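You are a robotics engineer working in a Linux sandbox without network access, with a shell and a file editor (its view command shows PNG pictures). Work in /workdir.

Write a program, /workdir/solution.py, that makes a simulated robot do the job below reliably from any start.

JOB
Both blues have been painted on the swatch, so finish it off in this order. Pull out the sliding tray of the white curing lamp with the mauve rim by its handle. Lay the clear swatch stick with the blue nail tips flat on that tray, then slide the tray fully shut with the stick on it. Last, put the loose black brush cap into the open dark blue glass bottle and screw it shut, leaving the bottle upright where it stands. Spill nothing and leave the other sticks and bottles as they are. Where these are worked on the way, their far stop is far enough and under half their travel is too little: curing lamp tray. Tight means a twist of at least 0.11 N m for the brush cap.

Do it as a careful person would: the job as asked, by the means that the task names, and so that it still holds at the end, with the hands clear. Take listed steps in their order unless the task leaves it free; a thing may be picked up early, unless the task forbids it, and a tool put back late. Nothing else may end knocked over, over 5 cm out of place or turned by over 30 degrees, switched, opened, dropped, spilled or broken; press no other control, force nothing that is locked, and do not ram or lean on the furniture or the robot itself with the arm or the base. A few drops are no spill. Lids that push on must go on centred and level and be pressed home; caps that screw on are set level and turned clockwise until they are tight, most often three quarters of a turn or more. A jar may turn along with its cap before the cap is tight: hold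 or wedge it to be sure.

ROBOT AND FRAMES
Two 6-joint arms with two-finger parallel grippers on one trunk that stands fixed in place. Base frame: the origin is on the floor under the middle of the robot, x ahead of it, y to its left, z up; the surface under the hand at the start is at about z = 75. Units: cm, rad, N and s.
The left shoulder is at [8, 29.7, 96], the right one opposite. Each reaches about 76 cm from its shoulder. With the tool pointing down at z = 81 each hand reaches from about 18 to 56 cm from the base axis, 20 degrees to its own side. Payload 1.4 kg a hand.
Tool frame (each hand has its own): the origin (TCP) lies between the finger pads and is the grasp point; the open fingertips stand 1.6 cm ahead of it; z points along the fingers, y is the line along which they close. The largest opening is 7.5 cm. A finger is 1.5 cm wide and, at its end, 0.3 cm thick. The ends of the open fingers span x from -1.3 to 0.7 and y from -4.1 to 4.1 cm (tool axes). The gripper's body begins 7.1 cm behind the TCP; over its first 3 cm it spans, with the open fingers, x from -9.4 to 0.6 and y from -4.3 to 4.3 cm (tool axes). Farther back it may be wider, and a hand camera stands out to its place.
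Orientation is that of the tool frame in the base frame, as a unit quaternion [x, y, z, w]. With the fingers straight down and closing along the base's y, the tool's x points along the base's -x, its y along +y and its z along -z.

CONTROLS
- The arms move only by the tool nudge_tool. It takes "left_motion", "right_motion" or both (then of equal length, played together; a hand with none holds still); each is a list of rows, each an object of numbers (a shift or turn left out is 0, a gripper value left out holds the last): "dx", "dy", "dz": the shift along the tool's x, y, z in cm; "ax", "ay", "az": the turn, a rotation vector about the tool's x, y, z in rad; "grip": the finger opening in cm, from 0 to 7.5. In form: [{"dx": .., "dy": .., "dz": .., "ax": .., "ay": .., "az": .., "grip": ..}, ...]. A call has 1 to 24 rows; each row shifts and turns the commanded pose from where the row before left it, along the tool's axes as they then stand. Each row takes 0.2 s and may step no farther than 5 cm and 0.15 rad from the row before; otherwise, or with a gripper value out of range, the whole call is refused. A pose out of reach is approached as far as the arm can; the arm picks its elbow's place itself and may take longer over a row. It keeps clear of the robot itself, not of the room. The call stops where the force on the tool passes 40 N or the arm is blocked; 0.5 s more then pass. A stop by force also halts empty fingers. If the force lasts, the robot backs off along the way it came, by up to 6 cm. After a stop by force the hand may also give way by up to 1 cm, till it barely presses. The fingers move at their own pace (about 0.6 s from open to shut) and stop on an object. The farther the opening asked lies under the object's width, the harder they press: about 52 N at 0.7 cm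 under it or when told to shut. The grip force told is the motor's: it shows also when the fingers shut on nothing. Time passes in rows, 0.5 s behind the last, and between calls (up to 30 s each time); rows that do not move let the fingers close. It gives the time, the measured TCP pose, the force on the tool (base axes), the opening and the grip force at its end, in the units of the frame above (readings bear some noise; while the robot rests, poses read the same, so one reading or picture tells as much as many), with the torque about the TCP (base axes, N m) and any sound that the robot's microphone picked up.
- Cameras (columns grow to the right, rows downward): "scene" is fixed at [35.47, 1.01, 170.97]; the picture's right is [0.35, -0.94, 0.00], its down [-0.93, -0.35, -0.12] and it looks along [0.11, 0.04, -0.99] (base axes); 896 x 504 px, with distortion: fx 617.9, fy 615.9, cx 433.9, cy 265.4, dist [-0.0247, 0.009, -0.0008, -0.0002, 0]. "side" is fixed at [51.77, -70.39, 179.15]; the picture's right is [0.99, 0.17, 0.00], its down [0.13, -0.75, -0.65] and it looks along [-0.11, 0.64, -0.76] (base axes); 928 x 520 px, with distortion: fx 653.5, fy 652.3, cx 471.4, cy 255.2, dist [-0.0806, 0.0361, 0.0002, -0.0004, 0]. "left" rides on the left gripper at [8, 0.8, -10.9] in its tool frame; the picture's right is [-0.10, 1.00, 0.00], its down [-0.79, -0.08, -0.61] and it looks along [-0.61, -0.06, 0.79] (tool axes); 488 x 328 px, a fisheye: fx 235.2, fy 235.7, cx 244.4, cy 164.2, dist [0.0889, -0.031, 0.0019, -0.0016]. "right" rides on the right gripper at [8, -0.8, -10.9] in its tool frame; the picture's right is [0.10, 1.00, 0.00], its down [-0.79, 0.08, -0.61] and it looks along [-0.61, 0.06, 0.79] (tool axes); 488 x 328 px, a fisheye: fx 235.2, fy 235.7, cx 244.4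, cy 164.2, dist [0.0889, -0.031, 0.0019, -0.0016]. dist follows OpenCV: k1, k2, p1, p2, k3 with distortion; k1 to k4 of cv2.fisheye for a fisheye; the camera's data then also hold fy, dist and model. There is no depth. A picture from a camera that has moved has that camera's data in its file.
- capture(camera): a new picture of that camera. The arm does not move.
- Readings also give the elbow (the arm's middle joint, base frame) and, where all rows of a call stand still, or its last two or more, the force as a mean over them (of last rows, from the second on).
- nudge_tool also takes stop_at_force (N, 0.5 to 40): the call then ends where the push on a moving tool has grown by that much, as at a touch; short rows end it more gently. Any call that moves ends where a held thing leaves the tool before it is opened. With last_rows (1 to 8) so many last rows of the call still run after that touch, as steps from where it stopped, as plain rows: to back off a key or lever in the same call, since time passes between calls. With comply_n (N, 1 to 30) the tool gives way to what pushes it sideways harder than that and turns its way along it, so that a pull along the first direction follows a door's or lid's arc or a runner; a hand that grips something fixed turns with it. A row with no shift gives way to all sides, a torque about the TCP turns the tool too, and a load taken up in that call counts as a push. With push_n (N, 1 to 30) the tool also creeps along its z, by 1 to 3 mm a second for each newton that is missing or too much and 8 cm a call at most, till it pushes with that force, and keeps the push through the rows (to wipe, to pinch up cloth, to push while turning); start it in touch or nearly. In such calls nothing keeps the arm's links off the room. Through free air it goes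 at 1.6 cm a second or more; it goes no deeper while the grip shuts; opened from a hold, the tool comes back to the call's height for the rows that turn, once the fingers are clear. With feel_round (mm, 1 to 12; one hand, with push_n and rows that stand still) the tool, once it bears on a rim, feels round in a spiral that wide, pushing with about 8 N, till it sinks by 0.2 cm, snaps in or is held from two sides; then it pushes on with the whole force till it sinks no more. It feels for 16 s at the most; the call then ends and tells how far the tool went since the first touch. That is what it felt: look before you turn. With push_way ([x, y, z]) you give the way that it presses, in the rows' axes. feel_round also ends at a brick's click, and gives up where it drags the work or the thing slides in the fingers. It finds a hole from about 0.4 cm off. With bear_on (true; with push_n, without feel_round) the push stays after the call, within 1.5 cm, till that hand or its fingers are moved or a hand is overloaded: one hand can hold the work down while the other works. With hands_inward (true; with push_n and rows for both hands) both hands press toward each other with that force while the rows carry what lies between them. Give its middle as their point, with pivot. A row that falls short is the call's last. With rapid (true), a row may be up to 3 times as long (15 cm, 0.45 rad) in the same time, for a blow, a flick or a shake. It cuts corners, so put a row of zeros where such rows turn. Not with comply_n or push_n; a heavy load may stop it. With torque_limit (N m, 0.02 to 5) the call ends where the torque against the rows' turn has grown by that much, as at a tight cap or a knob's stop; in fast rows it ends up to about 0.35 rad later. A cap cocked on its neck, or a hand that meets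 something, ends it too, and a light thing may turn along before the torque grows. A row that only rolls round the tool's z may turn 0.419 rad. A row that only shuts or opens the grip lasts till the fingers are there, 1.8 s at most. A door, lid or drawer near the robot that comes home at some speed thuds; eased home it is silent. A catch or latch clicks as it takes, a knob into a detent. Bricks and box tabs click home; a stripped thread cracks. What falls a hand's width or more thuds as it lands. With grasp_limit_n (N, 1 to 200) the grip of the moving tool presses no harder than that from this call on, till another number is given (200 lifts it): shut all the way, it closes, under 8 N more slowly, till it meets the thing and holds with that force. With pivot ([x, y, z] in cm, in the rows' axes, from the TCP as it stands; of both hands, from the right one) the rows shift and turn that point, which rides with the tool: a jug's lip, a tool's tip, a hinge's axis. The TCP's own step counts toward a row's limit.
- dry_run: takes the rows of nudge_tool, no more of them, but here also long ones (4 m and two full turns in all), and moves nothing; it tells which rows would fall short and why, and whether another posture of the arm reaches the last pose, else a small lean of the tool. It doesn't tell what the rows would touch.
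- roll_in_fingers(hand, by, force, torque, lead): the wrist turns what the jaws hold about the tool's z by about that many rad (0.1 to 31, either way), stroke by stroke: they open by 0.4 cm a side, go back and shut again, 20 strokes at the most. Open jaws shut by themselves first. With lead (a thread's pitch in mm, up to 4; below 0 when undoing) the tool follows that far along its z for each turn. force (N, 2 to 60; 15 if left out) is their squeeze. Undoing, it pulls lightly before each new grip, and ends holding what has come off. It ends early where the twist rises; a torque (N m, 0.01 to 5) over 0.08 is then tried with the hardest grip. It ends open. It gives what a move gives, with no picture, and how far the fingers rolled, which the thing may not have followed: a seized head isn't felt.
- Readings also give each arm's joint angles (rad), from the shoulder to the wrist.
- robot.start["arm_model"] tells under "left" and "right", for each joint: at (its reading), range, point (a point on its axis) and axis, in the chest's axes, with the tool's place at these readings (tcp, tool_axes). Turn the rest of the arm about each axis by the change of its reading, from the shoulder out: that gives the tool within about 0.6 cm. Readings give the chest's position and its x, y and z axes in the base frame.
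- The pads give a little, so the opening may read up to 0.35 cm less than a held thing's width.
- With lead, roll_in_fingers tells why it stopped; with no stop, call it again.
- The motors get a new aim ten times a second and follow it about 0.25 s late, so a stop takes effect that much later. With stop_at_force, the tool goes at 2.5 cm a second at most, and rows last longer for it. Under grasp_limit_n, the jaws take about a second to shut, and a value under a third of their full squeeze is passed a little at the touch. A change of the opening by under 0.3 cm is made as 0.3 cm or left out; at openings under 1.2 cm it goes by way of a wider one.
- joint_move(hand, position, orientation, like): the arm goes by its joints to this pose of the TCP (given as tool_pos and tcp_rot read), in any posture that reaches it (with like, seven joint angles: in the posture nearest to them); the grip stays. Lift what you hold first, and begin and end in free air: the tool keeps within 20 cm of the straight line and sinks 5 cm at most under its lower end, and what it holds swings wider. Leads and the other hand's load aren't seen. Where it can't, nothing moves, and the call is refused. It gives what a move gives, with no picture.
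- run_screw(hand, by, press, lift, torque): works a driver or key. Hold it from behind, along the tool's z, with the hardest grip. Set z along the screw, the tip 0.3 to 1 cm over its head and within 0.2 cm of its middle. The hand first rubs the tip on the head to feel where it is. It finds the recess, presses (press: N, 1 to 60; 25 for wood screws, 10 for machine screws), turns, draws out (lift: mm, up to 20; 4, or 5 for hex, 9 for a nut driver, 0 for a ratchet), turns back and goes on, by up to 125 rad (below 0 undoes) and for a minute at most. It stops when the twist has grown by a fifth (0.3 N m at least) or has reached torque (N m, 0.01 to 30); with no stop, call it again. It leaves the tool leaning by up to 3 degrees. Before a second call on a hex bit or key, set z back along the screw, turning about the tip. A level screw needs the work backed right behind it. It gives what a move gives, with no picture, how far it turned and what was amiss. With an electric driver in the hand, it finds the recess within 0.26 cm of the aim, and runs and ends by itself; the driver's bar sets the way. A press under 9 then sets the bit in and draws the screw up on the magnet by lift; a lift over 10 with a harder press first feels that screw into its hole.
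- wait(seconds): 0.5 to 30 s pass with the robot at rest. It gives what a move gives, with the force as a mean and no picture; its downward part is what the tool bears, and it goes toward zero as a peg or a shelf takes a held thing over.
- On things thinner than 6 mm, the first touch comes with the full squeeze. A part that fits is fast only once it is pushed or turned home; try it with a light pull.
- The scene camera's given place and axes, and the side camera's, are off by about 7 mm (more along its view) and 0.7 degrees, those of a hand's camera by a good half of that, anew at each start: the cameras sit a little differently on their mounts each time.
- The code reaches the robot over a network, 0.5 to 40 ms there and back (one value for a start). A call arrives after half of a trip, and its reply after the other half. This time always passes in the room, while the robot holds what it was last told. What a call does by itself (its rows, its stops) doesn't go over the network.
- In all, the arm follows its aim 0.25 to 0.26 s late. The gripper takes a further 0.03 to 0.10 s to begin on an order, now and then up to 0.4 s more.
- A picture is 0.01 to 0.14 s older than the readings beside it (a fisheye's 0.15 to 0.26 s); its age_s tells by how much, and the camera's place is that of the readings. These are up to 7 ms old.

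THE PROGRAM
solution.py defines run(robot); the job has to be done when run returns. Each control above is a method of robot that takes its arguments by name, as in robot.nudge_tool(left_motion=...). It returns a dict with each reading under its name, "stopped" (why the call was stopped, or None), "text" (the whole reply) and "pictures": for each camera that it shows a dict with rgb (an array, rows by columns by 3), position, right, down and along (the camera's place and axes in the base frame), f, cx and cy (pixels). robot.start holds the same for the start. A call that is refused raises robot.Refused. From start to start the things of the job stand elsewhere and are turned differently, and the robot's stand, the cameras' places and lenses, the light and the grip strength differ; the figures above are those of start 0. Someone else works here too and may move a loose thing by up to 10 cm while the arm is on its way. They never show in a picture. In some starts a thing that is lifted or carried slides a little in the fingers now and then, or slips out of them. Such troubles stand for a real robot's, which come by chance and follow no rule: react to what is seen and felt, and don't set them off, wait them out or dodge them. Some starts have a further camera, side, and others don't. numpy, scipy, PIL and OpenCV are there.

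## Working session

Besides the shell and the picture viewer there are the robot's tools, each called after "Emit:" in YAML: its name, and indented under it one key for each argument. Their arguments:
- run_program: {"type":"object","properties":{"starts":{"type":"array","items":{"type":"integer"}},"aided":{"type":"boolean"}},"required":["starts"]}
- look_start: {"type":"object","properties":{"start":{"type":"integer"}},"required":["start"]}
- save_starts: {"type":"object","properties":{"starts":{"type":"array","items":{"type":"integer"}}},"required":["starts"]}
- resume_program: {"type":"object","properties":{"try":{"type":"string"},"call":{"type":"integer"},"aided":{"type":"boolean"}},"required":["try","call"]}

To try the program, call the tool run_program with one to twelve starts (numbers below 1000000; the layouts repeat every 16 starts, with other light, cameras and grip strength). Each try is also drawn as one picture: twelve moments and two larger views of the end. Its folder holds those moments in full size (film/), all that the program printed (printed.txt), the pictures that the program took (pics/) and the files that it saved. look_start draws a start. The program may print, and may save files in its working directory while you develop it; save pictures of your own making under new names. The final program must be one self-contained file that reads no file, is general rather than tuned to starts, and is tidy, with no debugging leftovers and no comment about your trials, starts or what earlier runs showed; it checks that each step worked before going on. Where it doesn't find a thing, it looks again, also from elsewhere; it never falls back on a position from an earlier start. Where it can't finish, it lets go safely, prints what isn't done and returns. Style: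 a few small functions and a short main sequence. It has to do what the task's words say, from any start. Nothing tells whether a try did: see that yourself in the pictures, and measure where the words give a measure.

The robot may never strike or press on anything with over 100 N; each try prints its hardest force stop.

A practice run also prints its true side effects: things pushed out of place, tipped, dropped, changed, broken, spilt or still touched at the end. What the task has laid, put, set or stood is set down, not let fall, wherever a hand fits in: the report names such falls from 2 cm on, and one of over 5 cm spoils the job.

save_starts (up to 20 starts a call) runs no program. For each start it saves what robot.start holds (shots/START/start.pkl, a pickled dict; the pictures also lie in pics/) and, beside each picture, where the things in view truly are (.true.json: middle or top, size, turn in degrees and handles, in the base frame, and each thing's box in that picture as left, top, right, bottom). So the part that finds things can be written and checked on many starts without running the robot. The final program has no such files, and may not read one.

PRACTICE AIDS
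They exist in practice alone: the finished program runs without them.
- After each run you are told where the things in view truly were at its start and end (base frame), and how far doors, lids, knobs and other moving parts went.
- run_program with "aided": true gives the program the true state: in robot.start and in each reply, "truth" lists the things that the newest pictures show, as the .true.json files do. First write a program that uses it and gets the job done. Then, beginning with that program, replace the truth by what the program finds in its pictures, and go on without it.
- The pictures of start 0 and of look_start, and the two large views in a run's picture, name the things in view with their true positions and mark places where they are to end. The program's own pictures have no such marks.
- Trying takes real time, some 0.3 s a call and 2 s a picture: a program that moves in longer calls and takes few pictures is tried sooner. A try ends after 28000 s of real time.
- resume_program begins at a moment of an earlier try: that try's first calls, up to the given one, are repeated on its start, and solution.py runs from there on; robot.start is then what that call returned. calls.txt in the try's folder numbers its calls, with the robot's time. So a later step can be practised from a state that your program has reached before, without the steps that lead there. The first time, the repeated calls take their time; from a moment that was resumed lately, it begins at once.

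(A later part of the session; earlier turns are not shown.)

```bash
cd /workdir && cat dev/calib.py dev/see.py
```

```text
# ---------------------------------------------------------------- calibration

SURVEY = {"right": [(34, -10, 89, -25, -30), (50, -5, 93, 15, 22), (39, -16, 93, 90, 10),
                    (35, -7, 91, 22, 32), (35, -21, 89, -80, 10), (36, -4, 90, -72, -40)],
          "left": [(34, 14, 92, 90, -42), (38, 10, 90, 35, 34), (55, 14, 93, -14, 20),
                   (33, -5, 90, 14, 0), (36, 14, 93, -65, 35), (34, 15, 90, -60, -15)]}
FINGERTIP = np.array([0.4, 0.2, 1.6])      # the corner that a hand camera sees, its y counted from the pad


def texture(rgb, blur):
    lab = cv2.cvtColor(np.float32(rgb) / 255, cv2.COLOR_RGB2Lab)
    return cv2.GaussianBlur(lab, (0, 0), blur) - cv2.GaussianBlur(lab, (0, 0), 4 * blur)


def peak(scores):
    """The best place in a map of match scores, from its middle, with a matrix that weighs a miss. None if there is none."""
    _, best, _, (u, v) = cv2.minMaxLoc(scores)
    if best < 0.6 or min(u, v) == 0 or max(u, v) == len(scores) - 1:
        return None
    near = scores[v - 1:v + 2, u - 1:u + 2].astype(float)
    mixed = (near[0, 2] + near[2, 0] - near[0, 0] - near[2, 2]) / 4
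    curve = np.array([[2 * best - near[1, 0] - near[1, 2], mixed], [mixed, 2 * best - near[0, 1] - near[2, 1]]])
    sharp, ways = np.linalg.eigh(curve)
    if sharp[0] <= 1e-6:
        return None
    offset = np.linalg.solve(curve, [near[1, 2] - near[1, 0], near[2, 1] - near[0, 1]]) / 2
    sharp[sharp < 0.15 * sharp[1]] = 0
    return np.array([u, v]) - len(scores) // 2 + np.clip(offset, -1, 1), (ways * np.sqrt(sharp / (1.03 - best))).T


def tie_points(picture, other, half, search, blur):
    """Patches of the table top that a hand's picture shares with another picture."""
    height, width = picture.clear.shape
    pixels = np.dstack(np.meshgrid(np.arange(width), np.arange(height))).astype(float)
    table = picture.hit(picture.rays(pixels), TABLE)
    usable = (other.sample(other.clear, table) * picture.clear > 0.99) & (table[..., 0] > 20)
    usable &= np.linalg.norm(table - picture.pose[:3, 3], axis=-1) < 55
    expected, reach = texture(other.sample(other.rgb, table), blur), half + search
    seen = cv2.copyMakeBorder(texture(picture.rgb, blur), *[reach] * 4, cv2.BORDER_CONSTANT)
    ties = []
    for v in range(half, height - half, half + 2):
        for u in range(half, width - half, half + 2):
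            patch = np.s_[v - half:v + half + 1, u - half:u + half + 1]
            if usable[patch].all() and expected[patch].std() > 0.25:
                found = peak(cv2.matchTemplate(seen[v:v + 2 * reach + 1, u:u + 2 * reach + 1], expected[patch], cv2.TM_CCOEFF_NORMED))
                if found:
                    ties.append((table[v, u], pixels[v, u] + found[0], found[1] * 2 * blur))
    if len(ties) < 8:
        return None
    points, found, weights = map(np.array, zip(*ties))
    return picture, other, (points - other.pose[:3, 3]) @ other.pose[:3, :3], found, weights


def find_fingers(arm, pictures):
    """Mask the open fingers in a hand's pictures; give their tips in the tool frame and in the pictures."""
    light = np.percentile([picture.rgb.mean(2) for picture in pictures], 60, axis=0).astype(np.float32)
    tips = FINGERTIP * [[1, -1, 1], [1, 1, 1]] + np.outer([-0.5, 0.5], [0, arm.read("opening"), 0])
    pixels = []
    for u, v in pictures[0].project(apply(pictures[0].pose @ np.linalg.inv(arm.camera), tips)).astype(int):
        window = cv2.resize(light[v - 25:v + 25, u - 25:u + 25], None, fx=4, fy=4, interpolation=cv2.INTER_CUBIC)
        limit = (np.median(window[:40]) + np.percentile(window, 4)) / 2
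        _, parts, stats, _ = cv2.connectedComponentsWithStats(np.uint8(window < limit))
        rows, columns = np.nonzero(parts == 1 + stats[1:, 4].argmax())
        pixels.append(np.array([columns[rows < rows.min() + 8].mean(), rows.min()]) / 4 + [u - 25.4, v - 25.4])
    arm.clear[:] = cv2.erode(np.float32(light > 0.55 * np.median(light[:120])), np.ones((7, 7)))
    return tips, np.array(pixels)


def calibrate(arms, scene, shots):
    """Find the arms' joint offsets and all cameras' places from how their pictures fit together on the table top.

    Gives the share of the hands' pictures that agree with the result.
    """
    own = [[shot for shot in shots if shot.arm is arm] for arm in arms]
    fingers = [find_fingers(arm, pictures) for arm, pictures in zip(arms, own)]
    pairs = [(shot, scene) for shot in shots] + [pair for pictures in own for pair in zip(pictures, pictures[-1:] + pictures)]
    pairs += list(zip(*own))
    spread = np.r_[Arm.SPREAD, Arm.SPREAD, 0.7, 0.7, 1.2, [0.012] * 3]

    def misses(errors, ties):
        *own_errors, mount = np.split(errors * spread, [15, 30])
        for arm, values in zip(arms, own_errors):
            arm.assume(values)
        scene.pose = scene.told @ frame(mount[:3], turn(mount[3:]))
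        for shot in shots:
            shot.pose = shot.arm.true_pose(shot.angles, shot.way) @ shot.arm.camera
        return [np.einsum("nij,nj->ni", weights, picture.project(other.hit(rays, TABLE)) - found)
                for picture, other, rays, found, weights in ties]

    def cost(errors, ties, scale):
        miss = np.vstack(misses(errors, ties))
        size = np.linalg.norm(miss, axis=1, keepdims=True) / scale + 1e-9
        tips = [pictures[0].project(apply(pictures[0].pose @ np.linalg.inv(arm.camera), points)) - pixels
                for arm, pictures, (points, pixels) in zip(arms, own, fingers)]
        return np.r_[(0.3 * miss * np.sqrt(np.log1p(size ** 2)) / size).ravel(), 2 * np.ravel(tips), errors]

    errors = np.zeros(36)
    for half, search, blur, scales in ((20, 32, 2.0, (20, 6)), (14, 12, 1.5, (3,)), (10, 4, 1.2, (1,))):
        ties = [tie for pair in pairs if (tie := tie_points(*pair, half, search, blur))]
        if not ties:
            return 0.0
        for scale in scales:
            errors = least_squares(cost, errors, args=(ties, scale), max_nfev=12, ftol=1e-4).x
    note('calib', errors[:15], errors[15:30], errors[30:])
    agreeing = [(np.linalg.norm(miss, axis=1) < 1.5).sum() for miss in misses(errors, ties)]
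    return np.mean([sum(count for count, tie in zip(agreeing, ties) if shot in tie[:2]) > 40 for shot in shots])


# ---------------------------------------------------------------- finding things

def rod(a, b, radius):
    """The corners of a cylinder from a to b."""
    across = np.linalg.svd([np.subtract(b, a)])[2][1:]
    angles = np.linspace(0, 2 * np.pi, 24, endpoint=False)
    ring = radius * np.c_[np.cos(angles), np.sin(angles)] @ across
    return np.vstack([ring + a, ring + b])


def slab(xs, ys, zs):
    return np.array([[x, y, z] for x in xs for y in ys for z in zs], float)


# Each shape lists convex parts with their colours. Its frame stands on the ground under it, with x along its yaw.
HANDLE_SHAPE = [("mauve", rod((0, -2.95, 1.5), (0, 2.95, 1.5), 0.35)), ("mauve", slab((2.05, 2.5), (-7.7, 7.7), (1.0, 1.8))),
          *[("mauve", rod((0, y, 1.5), (2.1, y, 1.5), 0.35)) for y in (-2.95, 2.95)]]
RIM_SHAPE = [*[("mauve", slab((2.95, 3.15), (8.5 * side, 10.05 * side), (0.75, 7.2))) for side in (-1, 1)],
       ("mauve", np.vstack([slab((2.95, 3.15), (-y, y), (z,)) for y, z in ((9.9, 6.95), (9.0, 8.4), (7.0, 9.2))]))]
STICK_SHAPE = [("navy", slab((-2.3, -0.14), (-0.5, 0.5), (0.3, 0.4))), ("cyan", slab((1.06, 3.22), (-0.5, 0.5), (0.3, 0.4)))]
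CAP_SHAPE = [("black", rod((-1.85, 0, 0.95), (1.85, 0, 0.95), 0.92)), ("navy", rod((1.85, 0, 0.95), (4.15, 0, 0.95), 0.22)),
       ("black", rod((4.15, 0, 0.95), (5.1, 0, 0.95), 0.17)), ("navy", rod((-1.87, 0, 0.95), (-1.85, 0, 0.95), 0.76))]
BOTTLE_SHAPE = [("polish", rod((0, 0, 2.4), (0, 0, 2.7), 1.35))]
GLINT = {"black": 0.4, "polish": 1.2}       # half the width of the highlights that hide a colour


def ramp(values, low, high):
    return np.clip((values - low) / (high - low), 0, 1)


def colours(picture):
    """How surely each pixel has each colour, judged against the grey of the table top."""
    table = np.dstack([*np.meshgrid(np.arange(24, 56, 0.5), np.arange(-25, 35, 0.5)), np.full((120, 64), TABLE)])
    seen = picture.sample(picture.rgb, table)[picture.sample(picture.clear, table) > 0.99]
    grey = np.median(seen if len(seen) > 50 else picture.rgb.reshape(-1, 3), axis=0)
    red, green, blue = np.moveaxis(np.log((cv2.GaussianBlur(np.float32(picture.rgb), (0, 0), 0.6) + 6) / np.float32(grey + 6)), -1, 0)
    bluish, greenish = ramp(blue - red, 0.2, 0.6), ramp((green - red) / np.maximum(blue - red, 0.1), 0.35, 0.55)
    dark = ramp(-(red + green) / 2, 0.45, 0.9)
    return {"navy": bluish * (1 - greenish), "cyan": bluish * greenish, "polish": bluish * (1 - greenish),
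            "black": dark * (1 - bluish),
            "mauve": ramp((red + blue) / 2 - green, 0.04, 0.12) * ramp(abs(blue - red), 0.3, 0.2) * (1 - dark)}


def stand(place):
    """The frame of a place, which is x, y, the ground's z, and the yaw in degrees."""
    return frame(place[:3], turn([0, 0, np.radians(place[3])]))


def disc(radius):
    return cv2.getStructuringElement(cv2.MORPH_ELLIPSE, (int(radius) * 2 + 1,) * 2)


def outlines(shape, place, eye, level):
    """The parts of a shape at a place as an eye sees them on a level plane, from that place, the farthest first."""
    parts = [(colour, apply(stand(place), corners) - eye) for colour, corners in shape]
    for colour, ways in sorted(parts, key=lambda part: -np.linalg.norm(part[1].mean(0))):
        yield colour, (eye + ways * (level - eye[2]) / np.minimum(ways[:, 2:], -1))[:, :2] - place[:2]


def match(picture, shape, place, reach, spins, pixel):
    """Where a shape fits a picture best within `reach` of a place, and how well, from 0 to 1."""
    eye, level = picture.pose[:3, 3], place[2] + np.mean([corners[:, 2].mean() for _, corners in shape])
    half = int(min(max(np.hypot(*points.T).max() for _, points in outlines(shape, place, eye, level)) + 1.5, 20) / pixel)
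    steps = np.arange(-half - int(reach / pixel), half + int(reach / pixel) + 1) * pixel
    plane = np.dstack([*np.meshgrid(place[0] + steps, place[1] + steps), np.full((len(steps),) * 2, level)])
    steep = np.linalg.norm(plane - eye, axis=-1)[half:-half, half:-half] < 1.7 * (eye[2] - level)
    seen = {colour: cv2.morphologyEx(picture.sample(picture.colours[colour] * picture.clear, plane), cv2.MORPH_CLOSE,
                                     disc(GLINT.get(colour, 0) / pixel)) for colour in dict(shape)}
    best = -1, place
    for spin in spins:
        drawn, scores = {colour: np.zeros((2 * half + 1,) * 2, np.float32) for colour in seen}, np.float32(steep)
        for colour, points in outlines(shape, place + [0, 0, 0, spin], eye, level):
            for name, mask in drawn.items():
                cv2.fillConvexPoly(mask, cv2.convexHull(np.int32((points / pixel + half) * 16)), int(name == colour), shift=4)
        for colour, mask in drawn.items():
            shared, around = (cv2.matchTemplate(seen[colour], area, cv2.TM_CCORR) for area in (mask, cv2.dilate(mask, disc(1 / pixel))))
            scores *= np.maximum(2 * shared / (around + mask.sum() + 1), 0) ** (1 / len(seen))
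        _, score, _, (u, v) = cv2.minMaxLoc(cv2.GaussianBlur(scores, (0, 0), 1))
        if score > best[0]:
            best = score, place + [steps[half + u], steps[half + v], 0, spin]
    return best


def locate(picture, shape, place, reach, swing=180):
    """Look for a shape within `reach` cm and `swing` degrees of a place. Gives the fit, from 0 to 1, and the place."""
    if not hasattr(picture, "colours"):
        picture.colours = colours(picture)
    place = np.array(place, float)
    for most, widest, step, pixel in ((99, 180, 10, 0.25), (3, 10, 5, 0.2), (0.8, 6, 2, 0.08), (0.25, 1.5, 0.5, 0.04)):
        turns = min(swing, widest) // step
        score, place = match(picture, shape, place, min(reach, most), np.arange(-turns, turns + 1) * step, pixel)
        if score < 0.3:
            break
    return score, place


def brush_offset(picture, neck):
    """How a picture from the side shows the upright brush against the bottle whose neck is at about `neck`.

    Gives the line of sight, the tip's offset from the neck across it and upward, and the stem's lean. None if either is hidden.
    """
    sight = neck - picture.pose[:3, 3]
    sight /= np.hypot(*sight[:2])
    pixel, squash = 0.03, 2.5 / np.hypot(*(neck - picture.pose[:3, 3])[:2]) - sight[2]
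    across, up = np.meshgrid(np.arange(-4, 4, pixel), np.arange(-5.5, 6.5, pixel))
    rgb = picture.sample(np.float32(picture.rgb), neck + across[..., None] * np.cross(UP, sight) + up[..., None] * UP)
    red, green, blue = np.moveaxis(rgb / np.median(rgb, axis=(0, 1)) + 0.05, -1, 0)
    v, u = np.mgrid[-90:91, -60:61] * pixel

    def fit(image, depth, allowed, part=1):
        """The best allowed place of a figure, given by how deep each point lies in it."""
        edge = (np.tanh(depth / 0.11) - np.tanh(depth / 0.3)) * part
        _, score, _, spot = cv2.minMaxLoc(cv2.filter2D(image, -1, (edge - edge.mean()) / abs(edge).sum()) * allowed)
        return score, across[spot[::-1]], up[spot[::-1]]

    polish = fit(blue - red, 1.3 - np.hypot(u, v / squash), up < -1)
    glass = fit(np.log(green / red), 0.6 - abs(u), np.hypot(across - polish[1], 3 * (up - polish[2] - 2.55)) < 0.3, abs(v) < 0.45)
    dark = blue - red - 2 * np.minimum(green, 1)
    stem, lean = max((fit(dark, np.minimum(0.2 - abs(u - lean * v), v), up > polish[2] + 2), lean) for lean in np.arange(-0.4, 0.41, 0.01))
    along = (abs(across - stem[1] - lean * (up - stem[2])) < 0.02) & (up > polish[2] + 2.4)
    tip = fit(dark, v, along & (abs(up - stem[2] - 0.3) < 1.2), (abs(u) < 0.15) & (abs(v) < 0.8))
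    tint = np.log(blue / red)[along & (abs(up - tip[2] - 1.7) < 0.5)]
    note('brush', polish, glass, (tint.mean(),), lean)
    if polish[0] < 0.04 or not tint.size or tint.mean() < 0.2:
        return None
    return sight, tip[1] - glass[1] - 0.05, tip[2] - polish[2] - 2.96, lean
```

```bash
cd /workdir && cat dev/bench.py dev/job1.py
```

```text
# ---------------------------------------------------------------- the bench

Thing = namedtuple("Thing", "name shape swing least ends width flat grips flips", defaults=[None] * 4 + [(0, 180)])
LAMP = Thing("lamp", HANDLE_SHAPE + RIM_SHAPE, 30, 0.72)
BOTTLE = Thing("bottle", BOTTLE_SHAPE, 0, 0.7)
STICK = Thing("swatch stick", STICK_SHAPE, 180, 0.6, (-6.3, 6.3), 1.2, True, (0, 3.1, -4))
CAP = Thing("brush cap", CAP_SHAPE, 180, 0.68, (-1.85, 5.1), 1.85, False, (0, -0.8, 0.8, -1.4))
PULL, BED = 12.4, 1.2       # the tray's travel, and the height of its bed over the table


def spot(thing, pictures):
    """Where on the table some pictures show a thing best. None if they don't show it."""
    best = thing.least, None
    for picture, x, y in product(pictures, (33, 60), (-18, 14)):
        if best[0] < 0.85:
            best = max(best, locate(picture, thing.shape, [x, y, TABLE, 0], 17, thing.swing), key=lambda fit: fit[0])
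    note('find', thing.name, best)
    return best[1]


class Bench:
    """The two arms, the fixed camera, and the places of the lamp and the bottle, which the hands keep clear of."""

    def __init__(self, robot):
        self.robot = robot
        self.arms = self.right, self.left = Arm(robot, "right"), Arm(robot, "left")
        self.right.pair = self.left.pair = self.arms
        self.scene = self.lamp = self.home = self.bottle = None
        self.pulled, self.loaded = 0.0, False

    def park(self):
        for arm in self.arms:
            arm.park()

    def overview(self):
        self.park()
        picture = Picture(self.robot.capture(camera="scene")["pictures"]["scene"])
        picture.pose = self.scene.pose if self.scene else picture.told
        return picture

    def tour(self):
        pictures = []
        for arm in self.arms:
            for *place, yaw, pitch in SURVEY[arm.side]:
                arm.swing(arm.posture(tool_pose(place, yaw, pitch)))
                pictures.append(arm.look())
            arm.park()
        return pictures

    def survey(self):
        self.scene, pictures = self.overview(), self.tour()
        if calibrate(self.arms, self.scene, pictures) < 0.5:
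            raise Failed("the cameras' pictures don't fit together")
        self.lamp, self.bottle = (self.find(thing, [self.scene, *pictures]) for thing in (LAMP, BOTTLE))
        self.home = self.lamp.copy()

    def find(self, thing, pictures=()):
        """Where a thing is: from the pictures at hand, else from the fixed camera, else from a tour of the hands."""
        for look in (lambda: pictures, lambda: [self.overview()], self.tour):
            if (place := spot(thing, look())) is not None:
                return place
        raise Failed(f"the {thing.name} can't be found")

    def lying(self, thing):
        """Where a loose thing lies, on the table or on the tray."""
        place = self.find(thing)
        return place + [0, 0, BED * self.over_tray(place), 0]

    def over_tray(self, place):
        x, y, _ = self.from_lamp(place[:3])
        return x + self.pulled > 2.5 and abs(y) < 7.5

    def by_lamp(self, x, y, z, yaw=0):
        """A place given in the lamp's frame, whose origin lies on the table under the shut tray's handle."""
        return np.r_[apply(stand(self.lamp), [x, y, z]), self.lamp[3] + yaw]

    def from_lamp(self, points):
        """The x, y and z of points in the lamp's frame."""
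        return apply(np.linalg.inv(stand(self.lamp)), points).T

    def dragged(self):
        """How far the lamp has come along with its tray."""
        return np.clip(self.from_lamp(self.home[:3])[0], 0, 5)

    def clear(self, points):
        """Whether points keep off the robot's base, the lamp and its tray, the things beside it, and the bottle."""
        x, y, z = self.from_lamp(points)
        side, off = abs(y), np.hypot(*(points[:, :2] - self.bottle[:2]).T)
        base = (points[:, 0] < 18.7) & (z > 6) & (z < 17)
        lamp = (x > np.where(side < 11.5, 2.6, -1)) & (z < 10) & ((side > 7.5) | (z > 6))
        tray = (x > -self.pulled - 1.5) & (side < 8.3) & (z < BED - 0.1)
        mat = (x > -8) & (y < -28) & (z < 2.6)
        return not np.any(base | lamp | tray | mat | (z < -0.1) | (off < 2.15) & (z < 4.2) | (off < 1.3) & (z < 5.8))

    def free(self, arm, poses, points):
        """Whether an arm can take points that ride on its tool through poses."""
        return all(self.clear(apply(pose, points)) for pose in poses[:1] + route(poses, 1.5)) and arm.reaches(poses)


# ---------------------------------------------------------------- taking up and laying down

def view(arm, target, height, back, yaw, pitch, aside=0):
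    """The tool's pose that has its camera `height` over a target and `back` from it, with the hand turned `aside`."""
    pose = tool_pose([0, 0, 0], yaw + aside, pitch)
    return shifted(pose, target[:3] + height * UP - back * heading(yaw) - (pose @ arm.camera)[:3, 3])


def overlook(grasp):
    """A pose over a grasp that has the thing well in the hand camera's view."""
    return raised(grasp @ frame([0, 0, 0], turn([0, max(0.0, np.arcsin(-grasp[2, 0]) - 0.35), 0])))


def spine(thing, place):
    """Points along a lying thing."""
    return apply(stand(place), slab(np.linspace(*thing.ends, 9), (0,), (0.2,)))


def grasps(bench, arm, thing, place, pitches, skews):
    """The free ways to take a lying thing by its sides, with the fingertips on the ground, the roomy and square ones first."""
    for skew, room, along, pitch, flip in product(skews, (1.6, 0.5), thing.grips, pitches, thing.flips):
        corner = TIP if pitch >= 0 else TIP - [1.1, 0, 0]
        pose = tool_pose(place[:3] + along * heading(place[3]), place[3] + flip + skew, pitch, corner)
        pose = shifted(pose, -0.4 * np.sign(pitch) * heading(place[3] + flip + skew))
        if bench.free(arm, [overlook(pose), shifted(pose, 2.5 * UP), pose], hull(thing.width + room)):
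            yield pose


def carries(bench, arm, thing, place, pitches, skews, goals):
    """The free ways to move a lying thing to one of the goals: the tool's poses to take it and to lay it."""
    for grasp in grasps(bench, arm, thing, place, pitches, skews):
        load = np.vstack([hull(thing.width + 0.5), apply(np.linalg.inv(grasp), spine(thing, place))])
        for goal in goals:
            end = stand(goal) @ np.linalg.inv(stand(place)) @ grasp
            if bench.free(arm, [end, raised(end)], hull(thing.width + 1.6)) and bench.free(arm, [*lifted(thing, grasp, end), end], load):
                yield grasp, end


def lifted(thing, grasp, end):
    """The poses over `grasp` and `end` between which a thing is carried. A flat one that stays on the table is slid."""
    step = end[2, 3] - grasp[2, 3]
    lift = 0.0 if thing.flat and abs(step) < 0.5 else 1.6
    return shifted(grasp, (max(step, 0) + lift) * UP), shifted(end, (max(-step, 0) + lift) * UP)


def approach(bench, arm, thing, plan):
    """Bring a hand over a thing, until it sees the thing where `plan` had it. Gives the plan's poses, or None."""
    place = bench.lying(thing)
    for _ in range(5):
        if not (poses := plan(place)):
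            return None
        arm.grip(7.5)
        arm.travel(overlook(poses[0]))
        score, seen = locate(arm.look(), thing.shape, place, 11)
        note('approach', thing.name, score, seen, place)
        if score > thing.least and np.linalg.norm(spine(thing, seen) - spine(thing, place), axis=1).max() < 0.6:
            return stand(seen) @ np.linalg.inv(stand(place)) @ poses[0], *poses[1:]
        place = seen if score > thing.least else bench.lying(thing)
    raise Failed(f"the {thing.name} doesn't show the same place twice")


def holds(arm, thing):
    return abs(arm.read("opening") - thing.width + 0.1) < 0.3 and arm.read("grasp_force") > 5


def take(arm, thing, grasp):
    """Set the fingertips on the ground beside a thing and close them on it. True if they hold it."""
    arm.grip(thing.width + 1.6)
    arm.move(shifted(grasp, 2.5 * UP))
    arm.glide(shifted(grasp, 0.5 * UP))
    arm.move(shifted(grasp, -0.2 * UP), 0.25)
    arm.bear(2)
    note('touch', apply(arm.pose(), TIP) - apply(grasp, TIP), arm.read('force'))
    arm.grip(thing.width - 0.33)
    note('took', arm.read('opening'), arm.read('grasp_force'), apply(arm.pose(), TIP) - apply(grasp, TIP))
    return holds(arm, thing)


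def let_go(arm, thing):
    """Set down what the hand still holds, open it and lift it away."""
    if holds(arm, thing):
        arm.bear(0)
        arm.lower(6)
        note('laid', apply(arm.pose(), TIP), arm.read('force'))
    arm.grip(thing.width + 1.6)
    arm.bear(0)
    arm.move(shifted(arm.true_pose(arm.aim), 3 * UP))
    arm.rise()
    arm.grip(7.5)


def carry(arm, thing, grasp, end):
    """Take a thing at one pose and lay it down at another."""
    over_grasp, over_end = lifted(thing, grasp, end)
    try:
        if not take(arm, thing, grasp):
            return
        if over_end[2, 3] < end[2, 3] + 0.5:
            arm.move(shifted(end, -0.2 * UP), 1.2)
        elif arm.bear(0) and arm.move(over_grasp, 1.2) and arm.move(over_end, 1.2) and holds(arm, thing):
            arm.glide(shifted(end, 0.6 * UP))
    finally:
        let_go(arm, thing)


def make_room(bench, arm, thing, goals):
    """Move a thing from where it can't be taken the right way to a free spot."""
    plan = lambda place: next(carries(bench, arm, thing, place, (20, 13, -10, -22, -33), (0, 20, -20), goals), None)
    poses = approach(bench, arm, thing, plan)
    if poses is None:
        raise Failed(f"the hand can't get at the {thing.name}")
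    carry(arm, thing, *poses)


# ---------------------------------------------------------------- the tray and the stick

def sight(arm, name, shape, places, reach):
    """Look at a part of the lamp from in front, at each place where it may be. Gives its place."""
    for yaw, place in product((-15, 0, -30), places):
        arm.travel(view(arm, place, 20, 15, place[3] + yaw, 34))
        score, seen = locate(arm.look(), shape, place, reach, 10)
        note('sight', name, score, seen)
        if score > 0.63:
            return seen
    raise Failed(f"the {name} can't be found")


def measure_tray(bench):
    """Look where the lamp stands and how far its tray is out. Gives the handle's place."""
    bench.lamp = sight(bench.left, "lamp's rim", RIM_SHAPE, [bench.lamp, bench.by_lamp(-6, 0, 0)], 6)
    handle = sight(bench.left, "tray's handle", HANDLE_SHAPE, [bench.by_lamp(-out, 0, 0) for out in (bench.pulled, 6, 0, 12)], 3.5)
    bench.lamp[3] = handle[3]
    bench.pulled = (bench.lamp - handle)[:3] @ heading(handle[3])
    note('pulled', bench.pulled)
    return handle


@contextmanager
def holding_lamp(bench):
    """Bear down on the lamp's top with the right hand, beside the buttons, so that the lamp stays where it is."""
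    arm = bench.right
    poses = [tool_pose(bench.by_lamp(5.2 + bench.dragged(), -6.4, 9.2)[:3], yaw, 69, TIP) for yaw in (62, 55, 48, 40)]
    pose = next((pose for pose in poses if arm.reaches([raised(pose), pose])), poses[-1])
    arm.grip(0, 10)
    try:
        arm.travel(shifted(pose, 2 * UP))
        arm.glide(pose)
        if not arm.bear(9):
            raise Failed("the lamp can't be held")
        note('hold', apply(arm.pose(), TIP), apply(arm.pose(), TIP) - apply(pose, TIP), arm.read('force'))
        yield
        note('held', apply(arm.pose(), TIP), arm.read('force'))
    finally:
        bench.left.relax()
        arm.relax()
        arm.park()
        arm.grip(7.5)


def slide_tray(bench, handle, out):
    """Take the handle by its two ends and slide the tray until it is `out` cm out, or shut and pushed home."""
    arm, way = bench.left, bench.pulled - out
    depth, force, beyond = (1.0, 6.5, -0.3) if out else (0.7, 2, max(bench.dragged(), 1))

    def at(x, z=0.0):
        return tool_pose(apply(stand(handle), [x + depth, 0, z + 0.5]), handle[3], 41, TIP)

    arm.travel(at(-4.5, 1.5))
    try:
        arm.glide(at(-2.5, 0.7), lag=2)
        arm.glide(at(0))
        note('handle', arm.grip(0, 40))
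        if abs(arm.read("opening") - 6.5) < 0.25:
            with holding_lamp(bench):
                arm.bear(force)
                if arm.glide(at(np.sign(way) * max(abs(way) - 1.2, 0)), 0.7, 2.5, 4.5):
                    arm.glide(at(way + beyond), 0.3, 1.5, 4.5)
                lampstate(bench, 'all')
    finally:
        arm.grip(7.5)
        arm.move(shifted(arm.pose(), -2.5 * heading(handle[3]) + UP))


def move_tray(bench, out, least, most):
    """Slide the tray to `out`, until it is seen to stand from `least` to `most` cm out."""
    for _ in range(4):
        handle = measure_tray(bench)
        if least < bench.pulled < most:
            return
        slide_tray(bench, handle, out)
        bench.pulled = out
    raise Failed("the tray doesn't slide all the way")


def shift_stick(bench):
    goals = [np.array([x, bench.lamp[1] + 14, TABLE, yaw + flip]) for x, yaw, flip in product((36, 32), (-70, -90), (0, 180))]
    make_room(bench, bench.left, STICK._replace(grips=(*STICK.grips, 5.5, -5.5)), goals)


def in_the_way(bench):
    x, y, _ = bench.from_lamp(spine(STICK, bench.find(STICK)))
    return np.any((x > -PULL - 2.5) & (abs(y) < 9.3))


def open_tray(bench):
    """Pull the tray out, with the stick out of its way."""
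    for _ in range(4):
        if bench.loaded or not in_the_way(bench):
            return move_tray(bench, PULL, PULL - 1.7, PULL + 2)
        shift_stick(bench)
    raise Failed("the stick stays in the tray's way")


def stick_plan(bench, place):
    goals = [bench.by_lamp(9.3 - bench.pulled, 0, BED, yaw + flip) for yaw in (-50, -40, -60, -30) for flip in (0, 180)]
    return next(carries(bench, bench.left, STICK, place, (35,), (0,), goals), None)


def on_tray(bench):
    """Whether the left hand's camera sees the whole stick lie on the tray's bed."""
    arm, bed = bench.left, bench.by_lamp(9.3 - bench.pulled, 0, BED)
    arm.travel(view(arm, bed, 18, 15, bed[3] - 15, 32))
    score, place = locate(arm.look(), STICK.shape, bed, 7)
    x, y, _ = bench.from_lamp(spine(STICK, place))
    note('on bed', score, (x + bench.pulled).min(), (x + bench.pulled).max(), y.min(), y.max(), place[3])
    return score > STICK.least and np.all((abs(x + bench.pulled - 10.2) < 6.6) & (abs(y) < 6.9))


def lay_stick(bench):
    for _ in range(7):
        if bench.loaded and on_tray(bench):
            return
        if poses := approach(bench, bench.left, STICK, lambda place: stick_plan(bench, place)):
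            carry(bench.left, STICK, *poses)
            bench.loaded = True
        else:
            shift_stick(bench)
    raise Failed("the stick doesn't get onto the tray")


def shut_tray(bench):
    move_tray(bench, 0, -1, 0.1)
    place = spot(STICK, [bench.overview()])
    if place is not None and not bench.over_tray(place):
        bench.loaded = False
        raise Failed("the stick has come off the tray")


def load_lamp(bench):
    open_tray(bench)
    lay_stick(bench)
    shut_tray(bench)
```

```bash
cd /workdir && cat dev/job2.py dev/main.py dev/debug.py; cat s.sh n.sh; cat dev/layouts.py dev/mc_stick.py
```

```text
# ---------------------------------------------------------------- the cap

NECK = 5.2          # the height of the bottle's mouth
SQUEEZE = 20
TIGHT = 0.17        # N m of twist, safely more than the 0.11 that the job asks
CAP_PITCH = 40      # how far the fingers lean toward the brush of the lying cap
IN_HAND = np.linalg.inv(tool_pose([-0.4, 0, -0.95], 0, CAP_PITCH, TIP))     # the middle of the held cap, in the tool frame


def side_view(bench, neck, bearings):
    """Look at the brush over the bottle with the left hand, along the first bearing that shows both."""
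    arm, other = bench.left, apply(bench.right.pose(), hull(2))
    for bearing, back, aside in product(bearings, (20, 22, 25), (-35, 0, 40)):
        pose = view(arm, neck, 16, back, bearing, 20, aside)
        away = shifted(raised(pose), [0, 11, 0])
        if np.linalg.norm(apply(pose, hull(7.5))[:, None] - other, axis=-1).min() > 5 and bench.free(arm, [away, pose], hull(7.5)):
            arm.travel(away)
            arm.move(pose)
            seen = brush_offset(arm.look(), neck)
            arm.move(away)
            if seen:
                note('side', bearing, back, aside, seen[1:])
                return seen
    raise Failed("the brush can't be seen over the bottle")


def find_brush(bench, neck, yaw):
    """Where the brush ends, and by how many degrees the cap leans toward `yaw`."""
    views = [side_view(bench, neck, bearings) for bearings in ((-120, -110, -100, -90, -80), (-40, -50, -30, -60))]
    sights, sideways, heights, leans = map(np.array, zip(*views))
    across = np.cross(UP, sights)
    offset = np.linalg.solve(across[:, :2], sideways)
    height = np.mean(heights + sights[:, :2] @ offset * sights[:, 2])
    share = across @ heading(yaw)
    return neck + [*offset, height], np.degrees(np.arctan(share @ leans / (share @ share)))


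def peck(arm, pose):
    """Lower the cap from a pose, and again a little aside if its rim stops on the neck. True if it sank home."""
    arm.settle(pose)
    top = arm.pose()[2, 3]
    arm.lower(6)
    for way in (0, 180, 90, 270):
        if 3 < top - arm.pose()[2, 3] < 4.25:
            note('skirt', top - arm.pose()[2, 3])
            arm.move(shifted(pose, 0.15 * heading(way) - 2.5 * UP))
            arm.lower(3.5)
    note('depth', top - arm.pose()[2, 3])
    return top - arm.pose()[2, 3] > 4.25


def insert_brush(bench, yaw):
    """Turn the held cap upright, line its brush up with the bottle's mouth, and lower it in."""
    arm, neck, pitch = bench.right, bench.bottle[:3] + NECK * UP, CAP_PITCH - 90
    brush = apply(IN_HAND, [CAP.ends[1], 0, 0])

    def over(height):
        return tool_pose(neck + height * UP, yaw, pitch, brush)

    arm.travel(over(3))
    for turns in range(12):
        arm.settle(over(0.6 if turns else 2))
        if not holds(arm, CAP):
            raise Failed("the cap slipped out of the fingers")
        end, lean = find_brush(bench, neck, yaw)
        miss = end - apply(arm.pose(), brush)
        note('miss', miss, 'offset', end - neck, 'lean', lean); tr('measured')
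        brush, pitch = apply(np.linalg.inv(arm.pose()), end), pitch + lean * (abs(lean) > 3.5)
        if np.linalg.norm(miss[:2]) > 0.25 or abs(lean) > 3.5 or not turns:
            continue
        for aside in (0, 0.1, -0.1):
            if peck(arm, shifted(over(0.6), aside * heading(70 * turns - 70))) and holds(arm, CAP):
                return
            arm.move(over(1))
    raise Failed("the brush doesn't get into the bottle")


def holding_pose(bench, yaw):
    """The right hand's pose round the bottle's body."""
    return tool_pose(bench.bottle[:3] + 2.9 * UP, yaw, -44, (-0.2, 0, 0.9))


def turning_pose(bench, yaw, back=0.0):
    """The left hand's pose round the cap on the bottle, or `back` from there."""
    return tool_pose(bench.bottle[:3] + 7.2 * UP, yaw, 60, (-0.2, 0, 0.3 + back))


def stroke(bench, yaw):
    """The yaws, running clockwise, at which the left hand can hold the cap across from the right hand at `yaw`."""
    return [turned for turned in range(yaw + 36, yaw - 37, -6)
            if bench.free(bench.left, [turning_pose(bench, turned, back) for back in (5, 0)], hull(3.6))]


def working_yaw(bench):
    """The right hand's yaw at the bottle that leaves the left hand the longest stroke."""
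    yaws = [yaw for yaw in (-75, -90, -60, -105, -45, -120, -30)
            if bench.free(bench.right, [shifted(holding_pose(bench, yaw), up * UP) for up in (12, 0)], hull(5.2)[hull(5.2)[:, 2] < -3])]
    best = max(yaws, key=lambda yaw: min(len(stroke(bench, yaw)), 10), default=None)
    if best is None or len(stroke(bench, best)) < 5:
        raise Failed("the hands can't both get at the bottle")
    return best


def cap_plan(bench, place):
    return next(((grasp,) for grasp in grasps(bench, bench.right, CAP._replace(grips=(0,), flips=(0,)), place, (CAP_PITCH,), (0,))), None)


def shift_cap(bench):
    """Move the cap to a spot with room to take it from behind."""
    spots = [bench.by_lamp(x, y, 0, yaw) for yaw in (0, 25, -25, 50, -50) for y in (-24, -30, -18, -36, -12) for x in (-17, -14)]
    spots = [spot for spot in spots if np.hypot(*(spot - bench.bottle)[:2]) > 8]
    roomy = (spot for spot in spots if all(cap_plan(bench, spot + [x, y, 0, 0]) for x in (-1, 1) for y in (-1, 1)))
    make_room(bench, bench.right, CAP, list(islice(roomy, 10)))


def seat_cap(bench):
    """Take the lying cap from behind and set it on the bottle. The right hand stays there, open."""
    arm = bench.right
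    bench.bottle = bench.find(BOTTLE)
    for _ in range(4):
        if poses := approach(bench, arm, CAP, lambda place: cap_plan(bench, place)):
            break
        shift_cap(bench)
    else:
        raise Failed("the cap can't be taken the right way round")
    bench.yaw = working_yaw(bench)
    try:
        if not take(arm, CAP, poses[0]):
            raise Failed("the fingers missed the cap")
        arm.grip(0, 30)
        arm.bear(0)
        insert_brush(bench, bench.yaw)
    except Failed:
        if holds(arm, CAP):
            arm.travel(shifted(poses[0], 3 * UP))
        let_go(arm, CAP)
        raise
    note('bottle moved', apply(arm.pose(), IN_HAND[:3, 3])[:2] - bench.bottle[:2]); tr('inserted', True)
    bench.bottle[:2] = apply(arm.pose(), IN_HAND[:3, 3])[:2]
    arm.grip(5.2)


@contextmanager
def holding_bottle(bench):
    """Hold the bottle by its sides with the right hand."""
    arm, pose = bench.right, holding_pose(bench, bench.yaw)
    if np.linalg.norm(gap(arm.pose(), pose)[0]) > 7:
        arm.travel(shifted(pose, 7 * UP))
    try:
        arm.glide(pose, 0.7)
        if abs(arm.grip(0, 30) - 3.15) > 0.35:
            raise Failed("the bottle can't be held")
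        note('hold', arm.read('opening')); tr('held', True)
        yield
    finally:
        arm.back_off(5.2, 5)
        arm.park()


def sweep(bench, yaws, limit=np.inf):
    """Turn the left hand through yaws, until the twist between the hands stays over `limit`. Gives each step's twist."""
    twists = []
    for yaw in yaws[1:]:
        if not bench.left.move(turning_pose(bench, yaw)):
            raise Failed("the hand met something beside the cap")
        twists.append((bench.left.read("wrist_torque")[2] - bench.right.read("wrist_torque")[2]) / 2)
        if len(twists) > 2 and np.mean(twists[-3:]) > limit:
            break
    note('wound', np.array(twists)); tr('turned', True)
    return twists


def tighten(bench, yaws):
    """Turn the cap until two strokes running meet a firm twist. The pads slip on it before it is overtightened."""
    arm, idle = bench.left, np.mean(sweep(bench, yaws))
    squeeze, firm = SQUEEZE, 0
    for _ in range(1100 // (yaws[0] - yaws[-1]) + 3):
        arm.move(turning_pose(bench, yaws[0]))
        note('before', gap(arm.true_pose(arm.aim), arm.pose())[0])
        arm.grip(0, squeeze)
        note('grip', arm.read('opening'), gap(arm.true_pose(arm.aim), arm.pose())[0])
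        if not holds(arm, CAP):
            raise Failed("the fingers missed the cap on the bottle")
        arm.bear(2)
        twist = np.mean(sweep(bench, yaws, idle + TIGHT)[-3:]) - idle
        firm = firm + 1 if twist > TIGHT else 0
        if firm == 2:
            return
        if TIGHT / 2 < twist < TIGHT:
            squeeze += 3
        arm.bear(0)
        arm.grip(3.6)
    raise Failed("the cap doesn't get tight")


def screw_cap(bench):
    arm, yaws = bench.left, stroke(bench, bench.yaw)
    note('yaws', bench.yaw, yaws)
    with holding_bottle(bench):
        arm.grip(3.6)
        arm.travel(turning_pose(bench, yaws[0], 5))
        try:
            arm.glide(turning_pose(bench, yaws[0]), 0.8)
            tighten(bench, yaws)
        finally:
            arm.back_off(3.6, 5)
            arm.park()


# ---------------------------------------------------------------- the job

def attempt(bench, step):
    """Try a step up to four times, each time from a fresh look. True if it worked."""
    for _ in range(4):
        try:
            step(bench)
            return True
        except (Failed, bench.robot.Refused) as reason:
            print(f"{step.__name__}: {reason}"); note('FAILED', step.__name__, reason); tr('failed', True)
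    return False


def run(robot):
    bench = Bench(robot)
    steps = {"look over the bench": Bench.survey, "shut the stick into the lamp": load_lamp,
             "put the cap into the bottle": seat_cap, "screw the cap tight": screw_cap}
    for name, step in list(steps.items()):
        note('STEP', name)
        if not attempt(bench, step):
            break
        del steps[name]
    attempt(bench, Bench.park)
    print("Not done: " + ", ".join(steps) if steps else "Done.")
    robot.capture(camera='scene'); tr('end')


# ---- development only
import pickle as _pickle, time as _time, traceback as _tb
np.set_printoptions(precision=2, suppress=True, linewidth=170)
class _Spy:
    def __init__(s, robot):
        s._r = robot; s.start = robot.start; s.Refused = robot.Refused; s.log = [('start', {}, robot.start)]; s.out = open('notes.txt', 'w')
    def __getattr__(s, name):
        def call(**k):
            r = getattr(s._r, name)(**k); s.log.append((name, k, r))
            if r.get('stopped'): note('STOP', name, r['stopped'])
            for key in r:
                if key not in _KNOWN and not key.startswith(("left","right","stop")): note('KEY', key, r[key])
            return r
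        return call
_spy = None
_KNOWN = ("kept","taken","stopped","text","chest axes","pictures","truth","chest position","time","arm_model")
def note(*a):
    if _spy: print(len(_spy.log) - 1, *a, file=_spy.out, flush=True)
def keep(name, value):
    if _spy: _spy.log[-1][2].setdefault('kept', {})[name] = value
def truth(name, k=0):
    for n, _, r in _spy.log[::-1]:
        T = sorted([t for t in r.get('truth', []) if t['name'] == name], key=lambda t: t.get('centre', [0])[0])
        if T and (name != 'brush cap' or T[0]['centre'][0] < 52): return T[k]
def lampstate(b,t):
    if 'truth' not in _spy.start: return
    r=b.robot.capture(camera='scene')
    if 'truth' in r:
        try: T=truth('curing lamp tray'); note('   LAMP',t,T['now'],T['handles'],T['axis'])
        except Exception: note('   LAMP unseen')
def tr(tag,look=False):
    if 'truth' not in _spy.start: return
    if look: _spy.capture(camera='right')
    c,b=truth('brush cap'),truth('blue polish bottle')
    if c and b: note('TRUE',tag,'cap',c['centre'],c['foot_top_z'][1],c['tilt'],c['yaw'],'bottle',b['centre'],b['tilt'],b['yaw']); keep('true',(c,b))
_run = run
_look = Arm.look
def _kept_look(self):
    p = _look(self); keep('pose', p.pose); keep('tool', self.pose()); keep('state', (self.angles(), self.way, None)); return p
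Arm.look = _kept_look
def run(robot):
    global _spy
    _spy = _Spy(robot)
    try: _run(_spy)
    except Exception: _tb.print_exc()
    finally: _pickle.dump(_spy.log, open('log.pkl', 'wb'))
#!/bin/bash
# s.sh RUNPREFIX : one short summary for each start
cd /workdir
for d in runs/$1_start*; do python3 - $d <<'P'
import sys,re,numpy as np
d=sys.argv[1]; L=[re.sub(r' +',' ',l.replace('np.float64','').strip()) for l in open(d+'/notes.txt')]
num=lambda l:[float(x) for x in re.findall(r'-?\d+\.?\d*(?:e-?\d+)?',l)]
out=[];F=[];hold=False
for l in L:
    w=l.split(' ',1)
    if len(w)<2: continue
    t=w[1]
    if t.startswith('hold ['): hold=True;F=[]
    elif t.startswith('held ['): hold=False; out.append('F%.1f/%.1f'%(np.median([f[0] for f in F]),np.median([f[2] for f in F])) if F else 'F-')
    elif t.startswith('glide') and hold: F.append(num(t)[3:6])
    elif t.startswith('LAMP all'): n=num(t); out.append('tray %.1f lamp %.1f'%(n[0],n[0]+n[1]))
    elif t.startswith('pulled'): out.append('p%.2f'%num(t)[0])
    elif t.startswith('STEP'): out.append('|'+w[0])
    elif t.startswith('took'): out.append('took%.2f'%num(t)[0])
    elif t.startswith('STOP'): out.append('STOP'+w[0]+':'+('left tool' if 'left the tool' in t else t[16:70]))
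    elif t.startswith('FAILED'): out.append(w[0]+t)
    elif t.startswith('depth'): out.append('d%.1f'%num(t)[0])
    elif t.startswith('miss'): out.append('m')
    elif t.startswith('on bed'): out.append('bed%.2f'%num(t)[0])
    elif t.startswith('wound'): out.append('%.2f'%np.mean(num(t)[-3:]))
    elif t.startswith('KEY heard'): out.append(w[0]+t[9:])
    elif t.startswith('short'): out.append('short'+w[0])
    elif t.startswith('TRUE end'): out.append(t[5:])
print(d[5:],'L%d'%(int(d.split('start')[1].split('_')[0])%16),' '.join(out))
P
done
#!/bin/bash
# n.sh RUN [extra grep -v pattern]
grep -v "calib\|glide\|None)\| find \| brush (\|^ ${2:+\\|$2}" runs/$1/notes.txt | sed 's/np.float64//g; s/\([0-9]\.[0-9][0-9][0-9]\)[0-9]*/\1/g; s/  */ /g' | cut -c1-190
import sys,time; sys.path.insert(0,'/workdir')
from dev.off import *
from showlog import load
LAY=[(61.8,14.5,45.8,19.4,-151,46.3,1.4),(61.8,4.5,30.8,6.5,-102,32,-10.4),(61.8,9.5,32.1,6.1,-165,43.3,-6.2),(61.8,14.5,35.1,25.3,-42,39.4,-16.6),(61.8,9.5,34,10.5,149,31.8,-7.5),(61.8,4.5,28.2,13.2,93,31.5,-14.3),(61.8,14.5,35.9,24.7,13,39.3,-1.8),(61.8,9.5,38.2,20.4,-88,36.6,-9.5),(56.8,9.5,25.8,4,-41,32.8,-10.2),(56.8,9.5,23.9,11.5,34,35.9,-10.5),(61.8,4.5,47,8.5,-5,38.9,-9.5),(56.8,4.5,38.9,11,16,30.9,-24.7),(61.8,9.5,46.4,11.6,104,35.9,-4.1),(61.8,9.5,44.6,18.4,121,37.5,-18.3),(61.8,9.5,27.3,14.4,125,40.8,-3.5),(56.8,9.5,39.5,5.4,152,42.4,-20.7)]
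start=load('014_start0')[0][2]
def bench(mod,k):
    b=mod.Bench(Fake(start)); hx,hy,sx,sy,syaw,bx,by=LAY[k]
    b.lamp=np.array([hx-.3,hy,75,0]); b.bottle=np.array([bx,by,75,0])
    return b,np.array([sx,sy,75,syaw]),np.array([hx-21.75,hy-24.7,75,0])
def yp(T): return '%.0f/%.0f'%(np.degrees(np.arctan2(-T[0,1],T[1,1])),np.degrees(np.arctan2(-T[2,0],-T[2,2])))
import sys,re; sys.path.insert(0,'/workdir')
from dev.layouts import *
from itertools import product
mod=module('core','calib','see','bench','job1')
rng=np.random.default_rng(int(sys.argv[1]))
class Got(Exception): pass
def fake_approach(b,arm,thing,plan):
    P=plan(b.place)
    if P: raise Got(arm.side[0]+yp(P[0]))
mod.approach=fake_approach
for k in range(int(sys.argv[1]),16,2):
  out=[]
  for rep in range(int(sys.argv[2])):
    b,place,_=bench(mod,k)
    for a in b.arms: a.assume(rng.normal(size=15)*a.SPREAD*.7)
    place=place+np.r_[rng.normal(size=2)*.4,0,0]; tag=''
    if rep>=int(sys.argv[3]):
        while True:
            p=place+np.r_[rng.uniform(3,10)*mod.heading(rng.uniform(0,360)),rng.normal()*25]
            if p[0]>22 and b.clear(mod.spine(mod.STICK,p)): break
        place=p; tag='(%.0f,%.0f,%.0f)'%tuple(p[[0,1,3]])
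    x,y,_=b.from_lamp(mod.spine(mod.STICK,place)); inway=np.any((x>-14.5)&(abs(y)<9.3))
    b.pulled=0 if inway else 11.5; b.place=place
    res='D'
    if inway or mod.stick_plan(b,place) is None:
        try: mod.shift_stick(b)
        except Got as e: res=str(e)
        except mod.Failed: res='FAIL'
    out.append(tag*(res=='FAIL')+res+'*'*int(inway))
  print(k,*out,flush=True)
```

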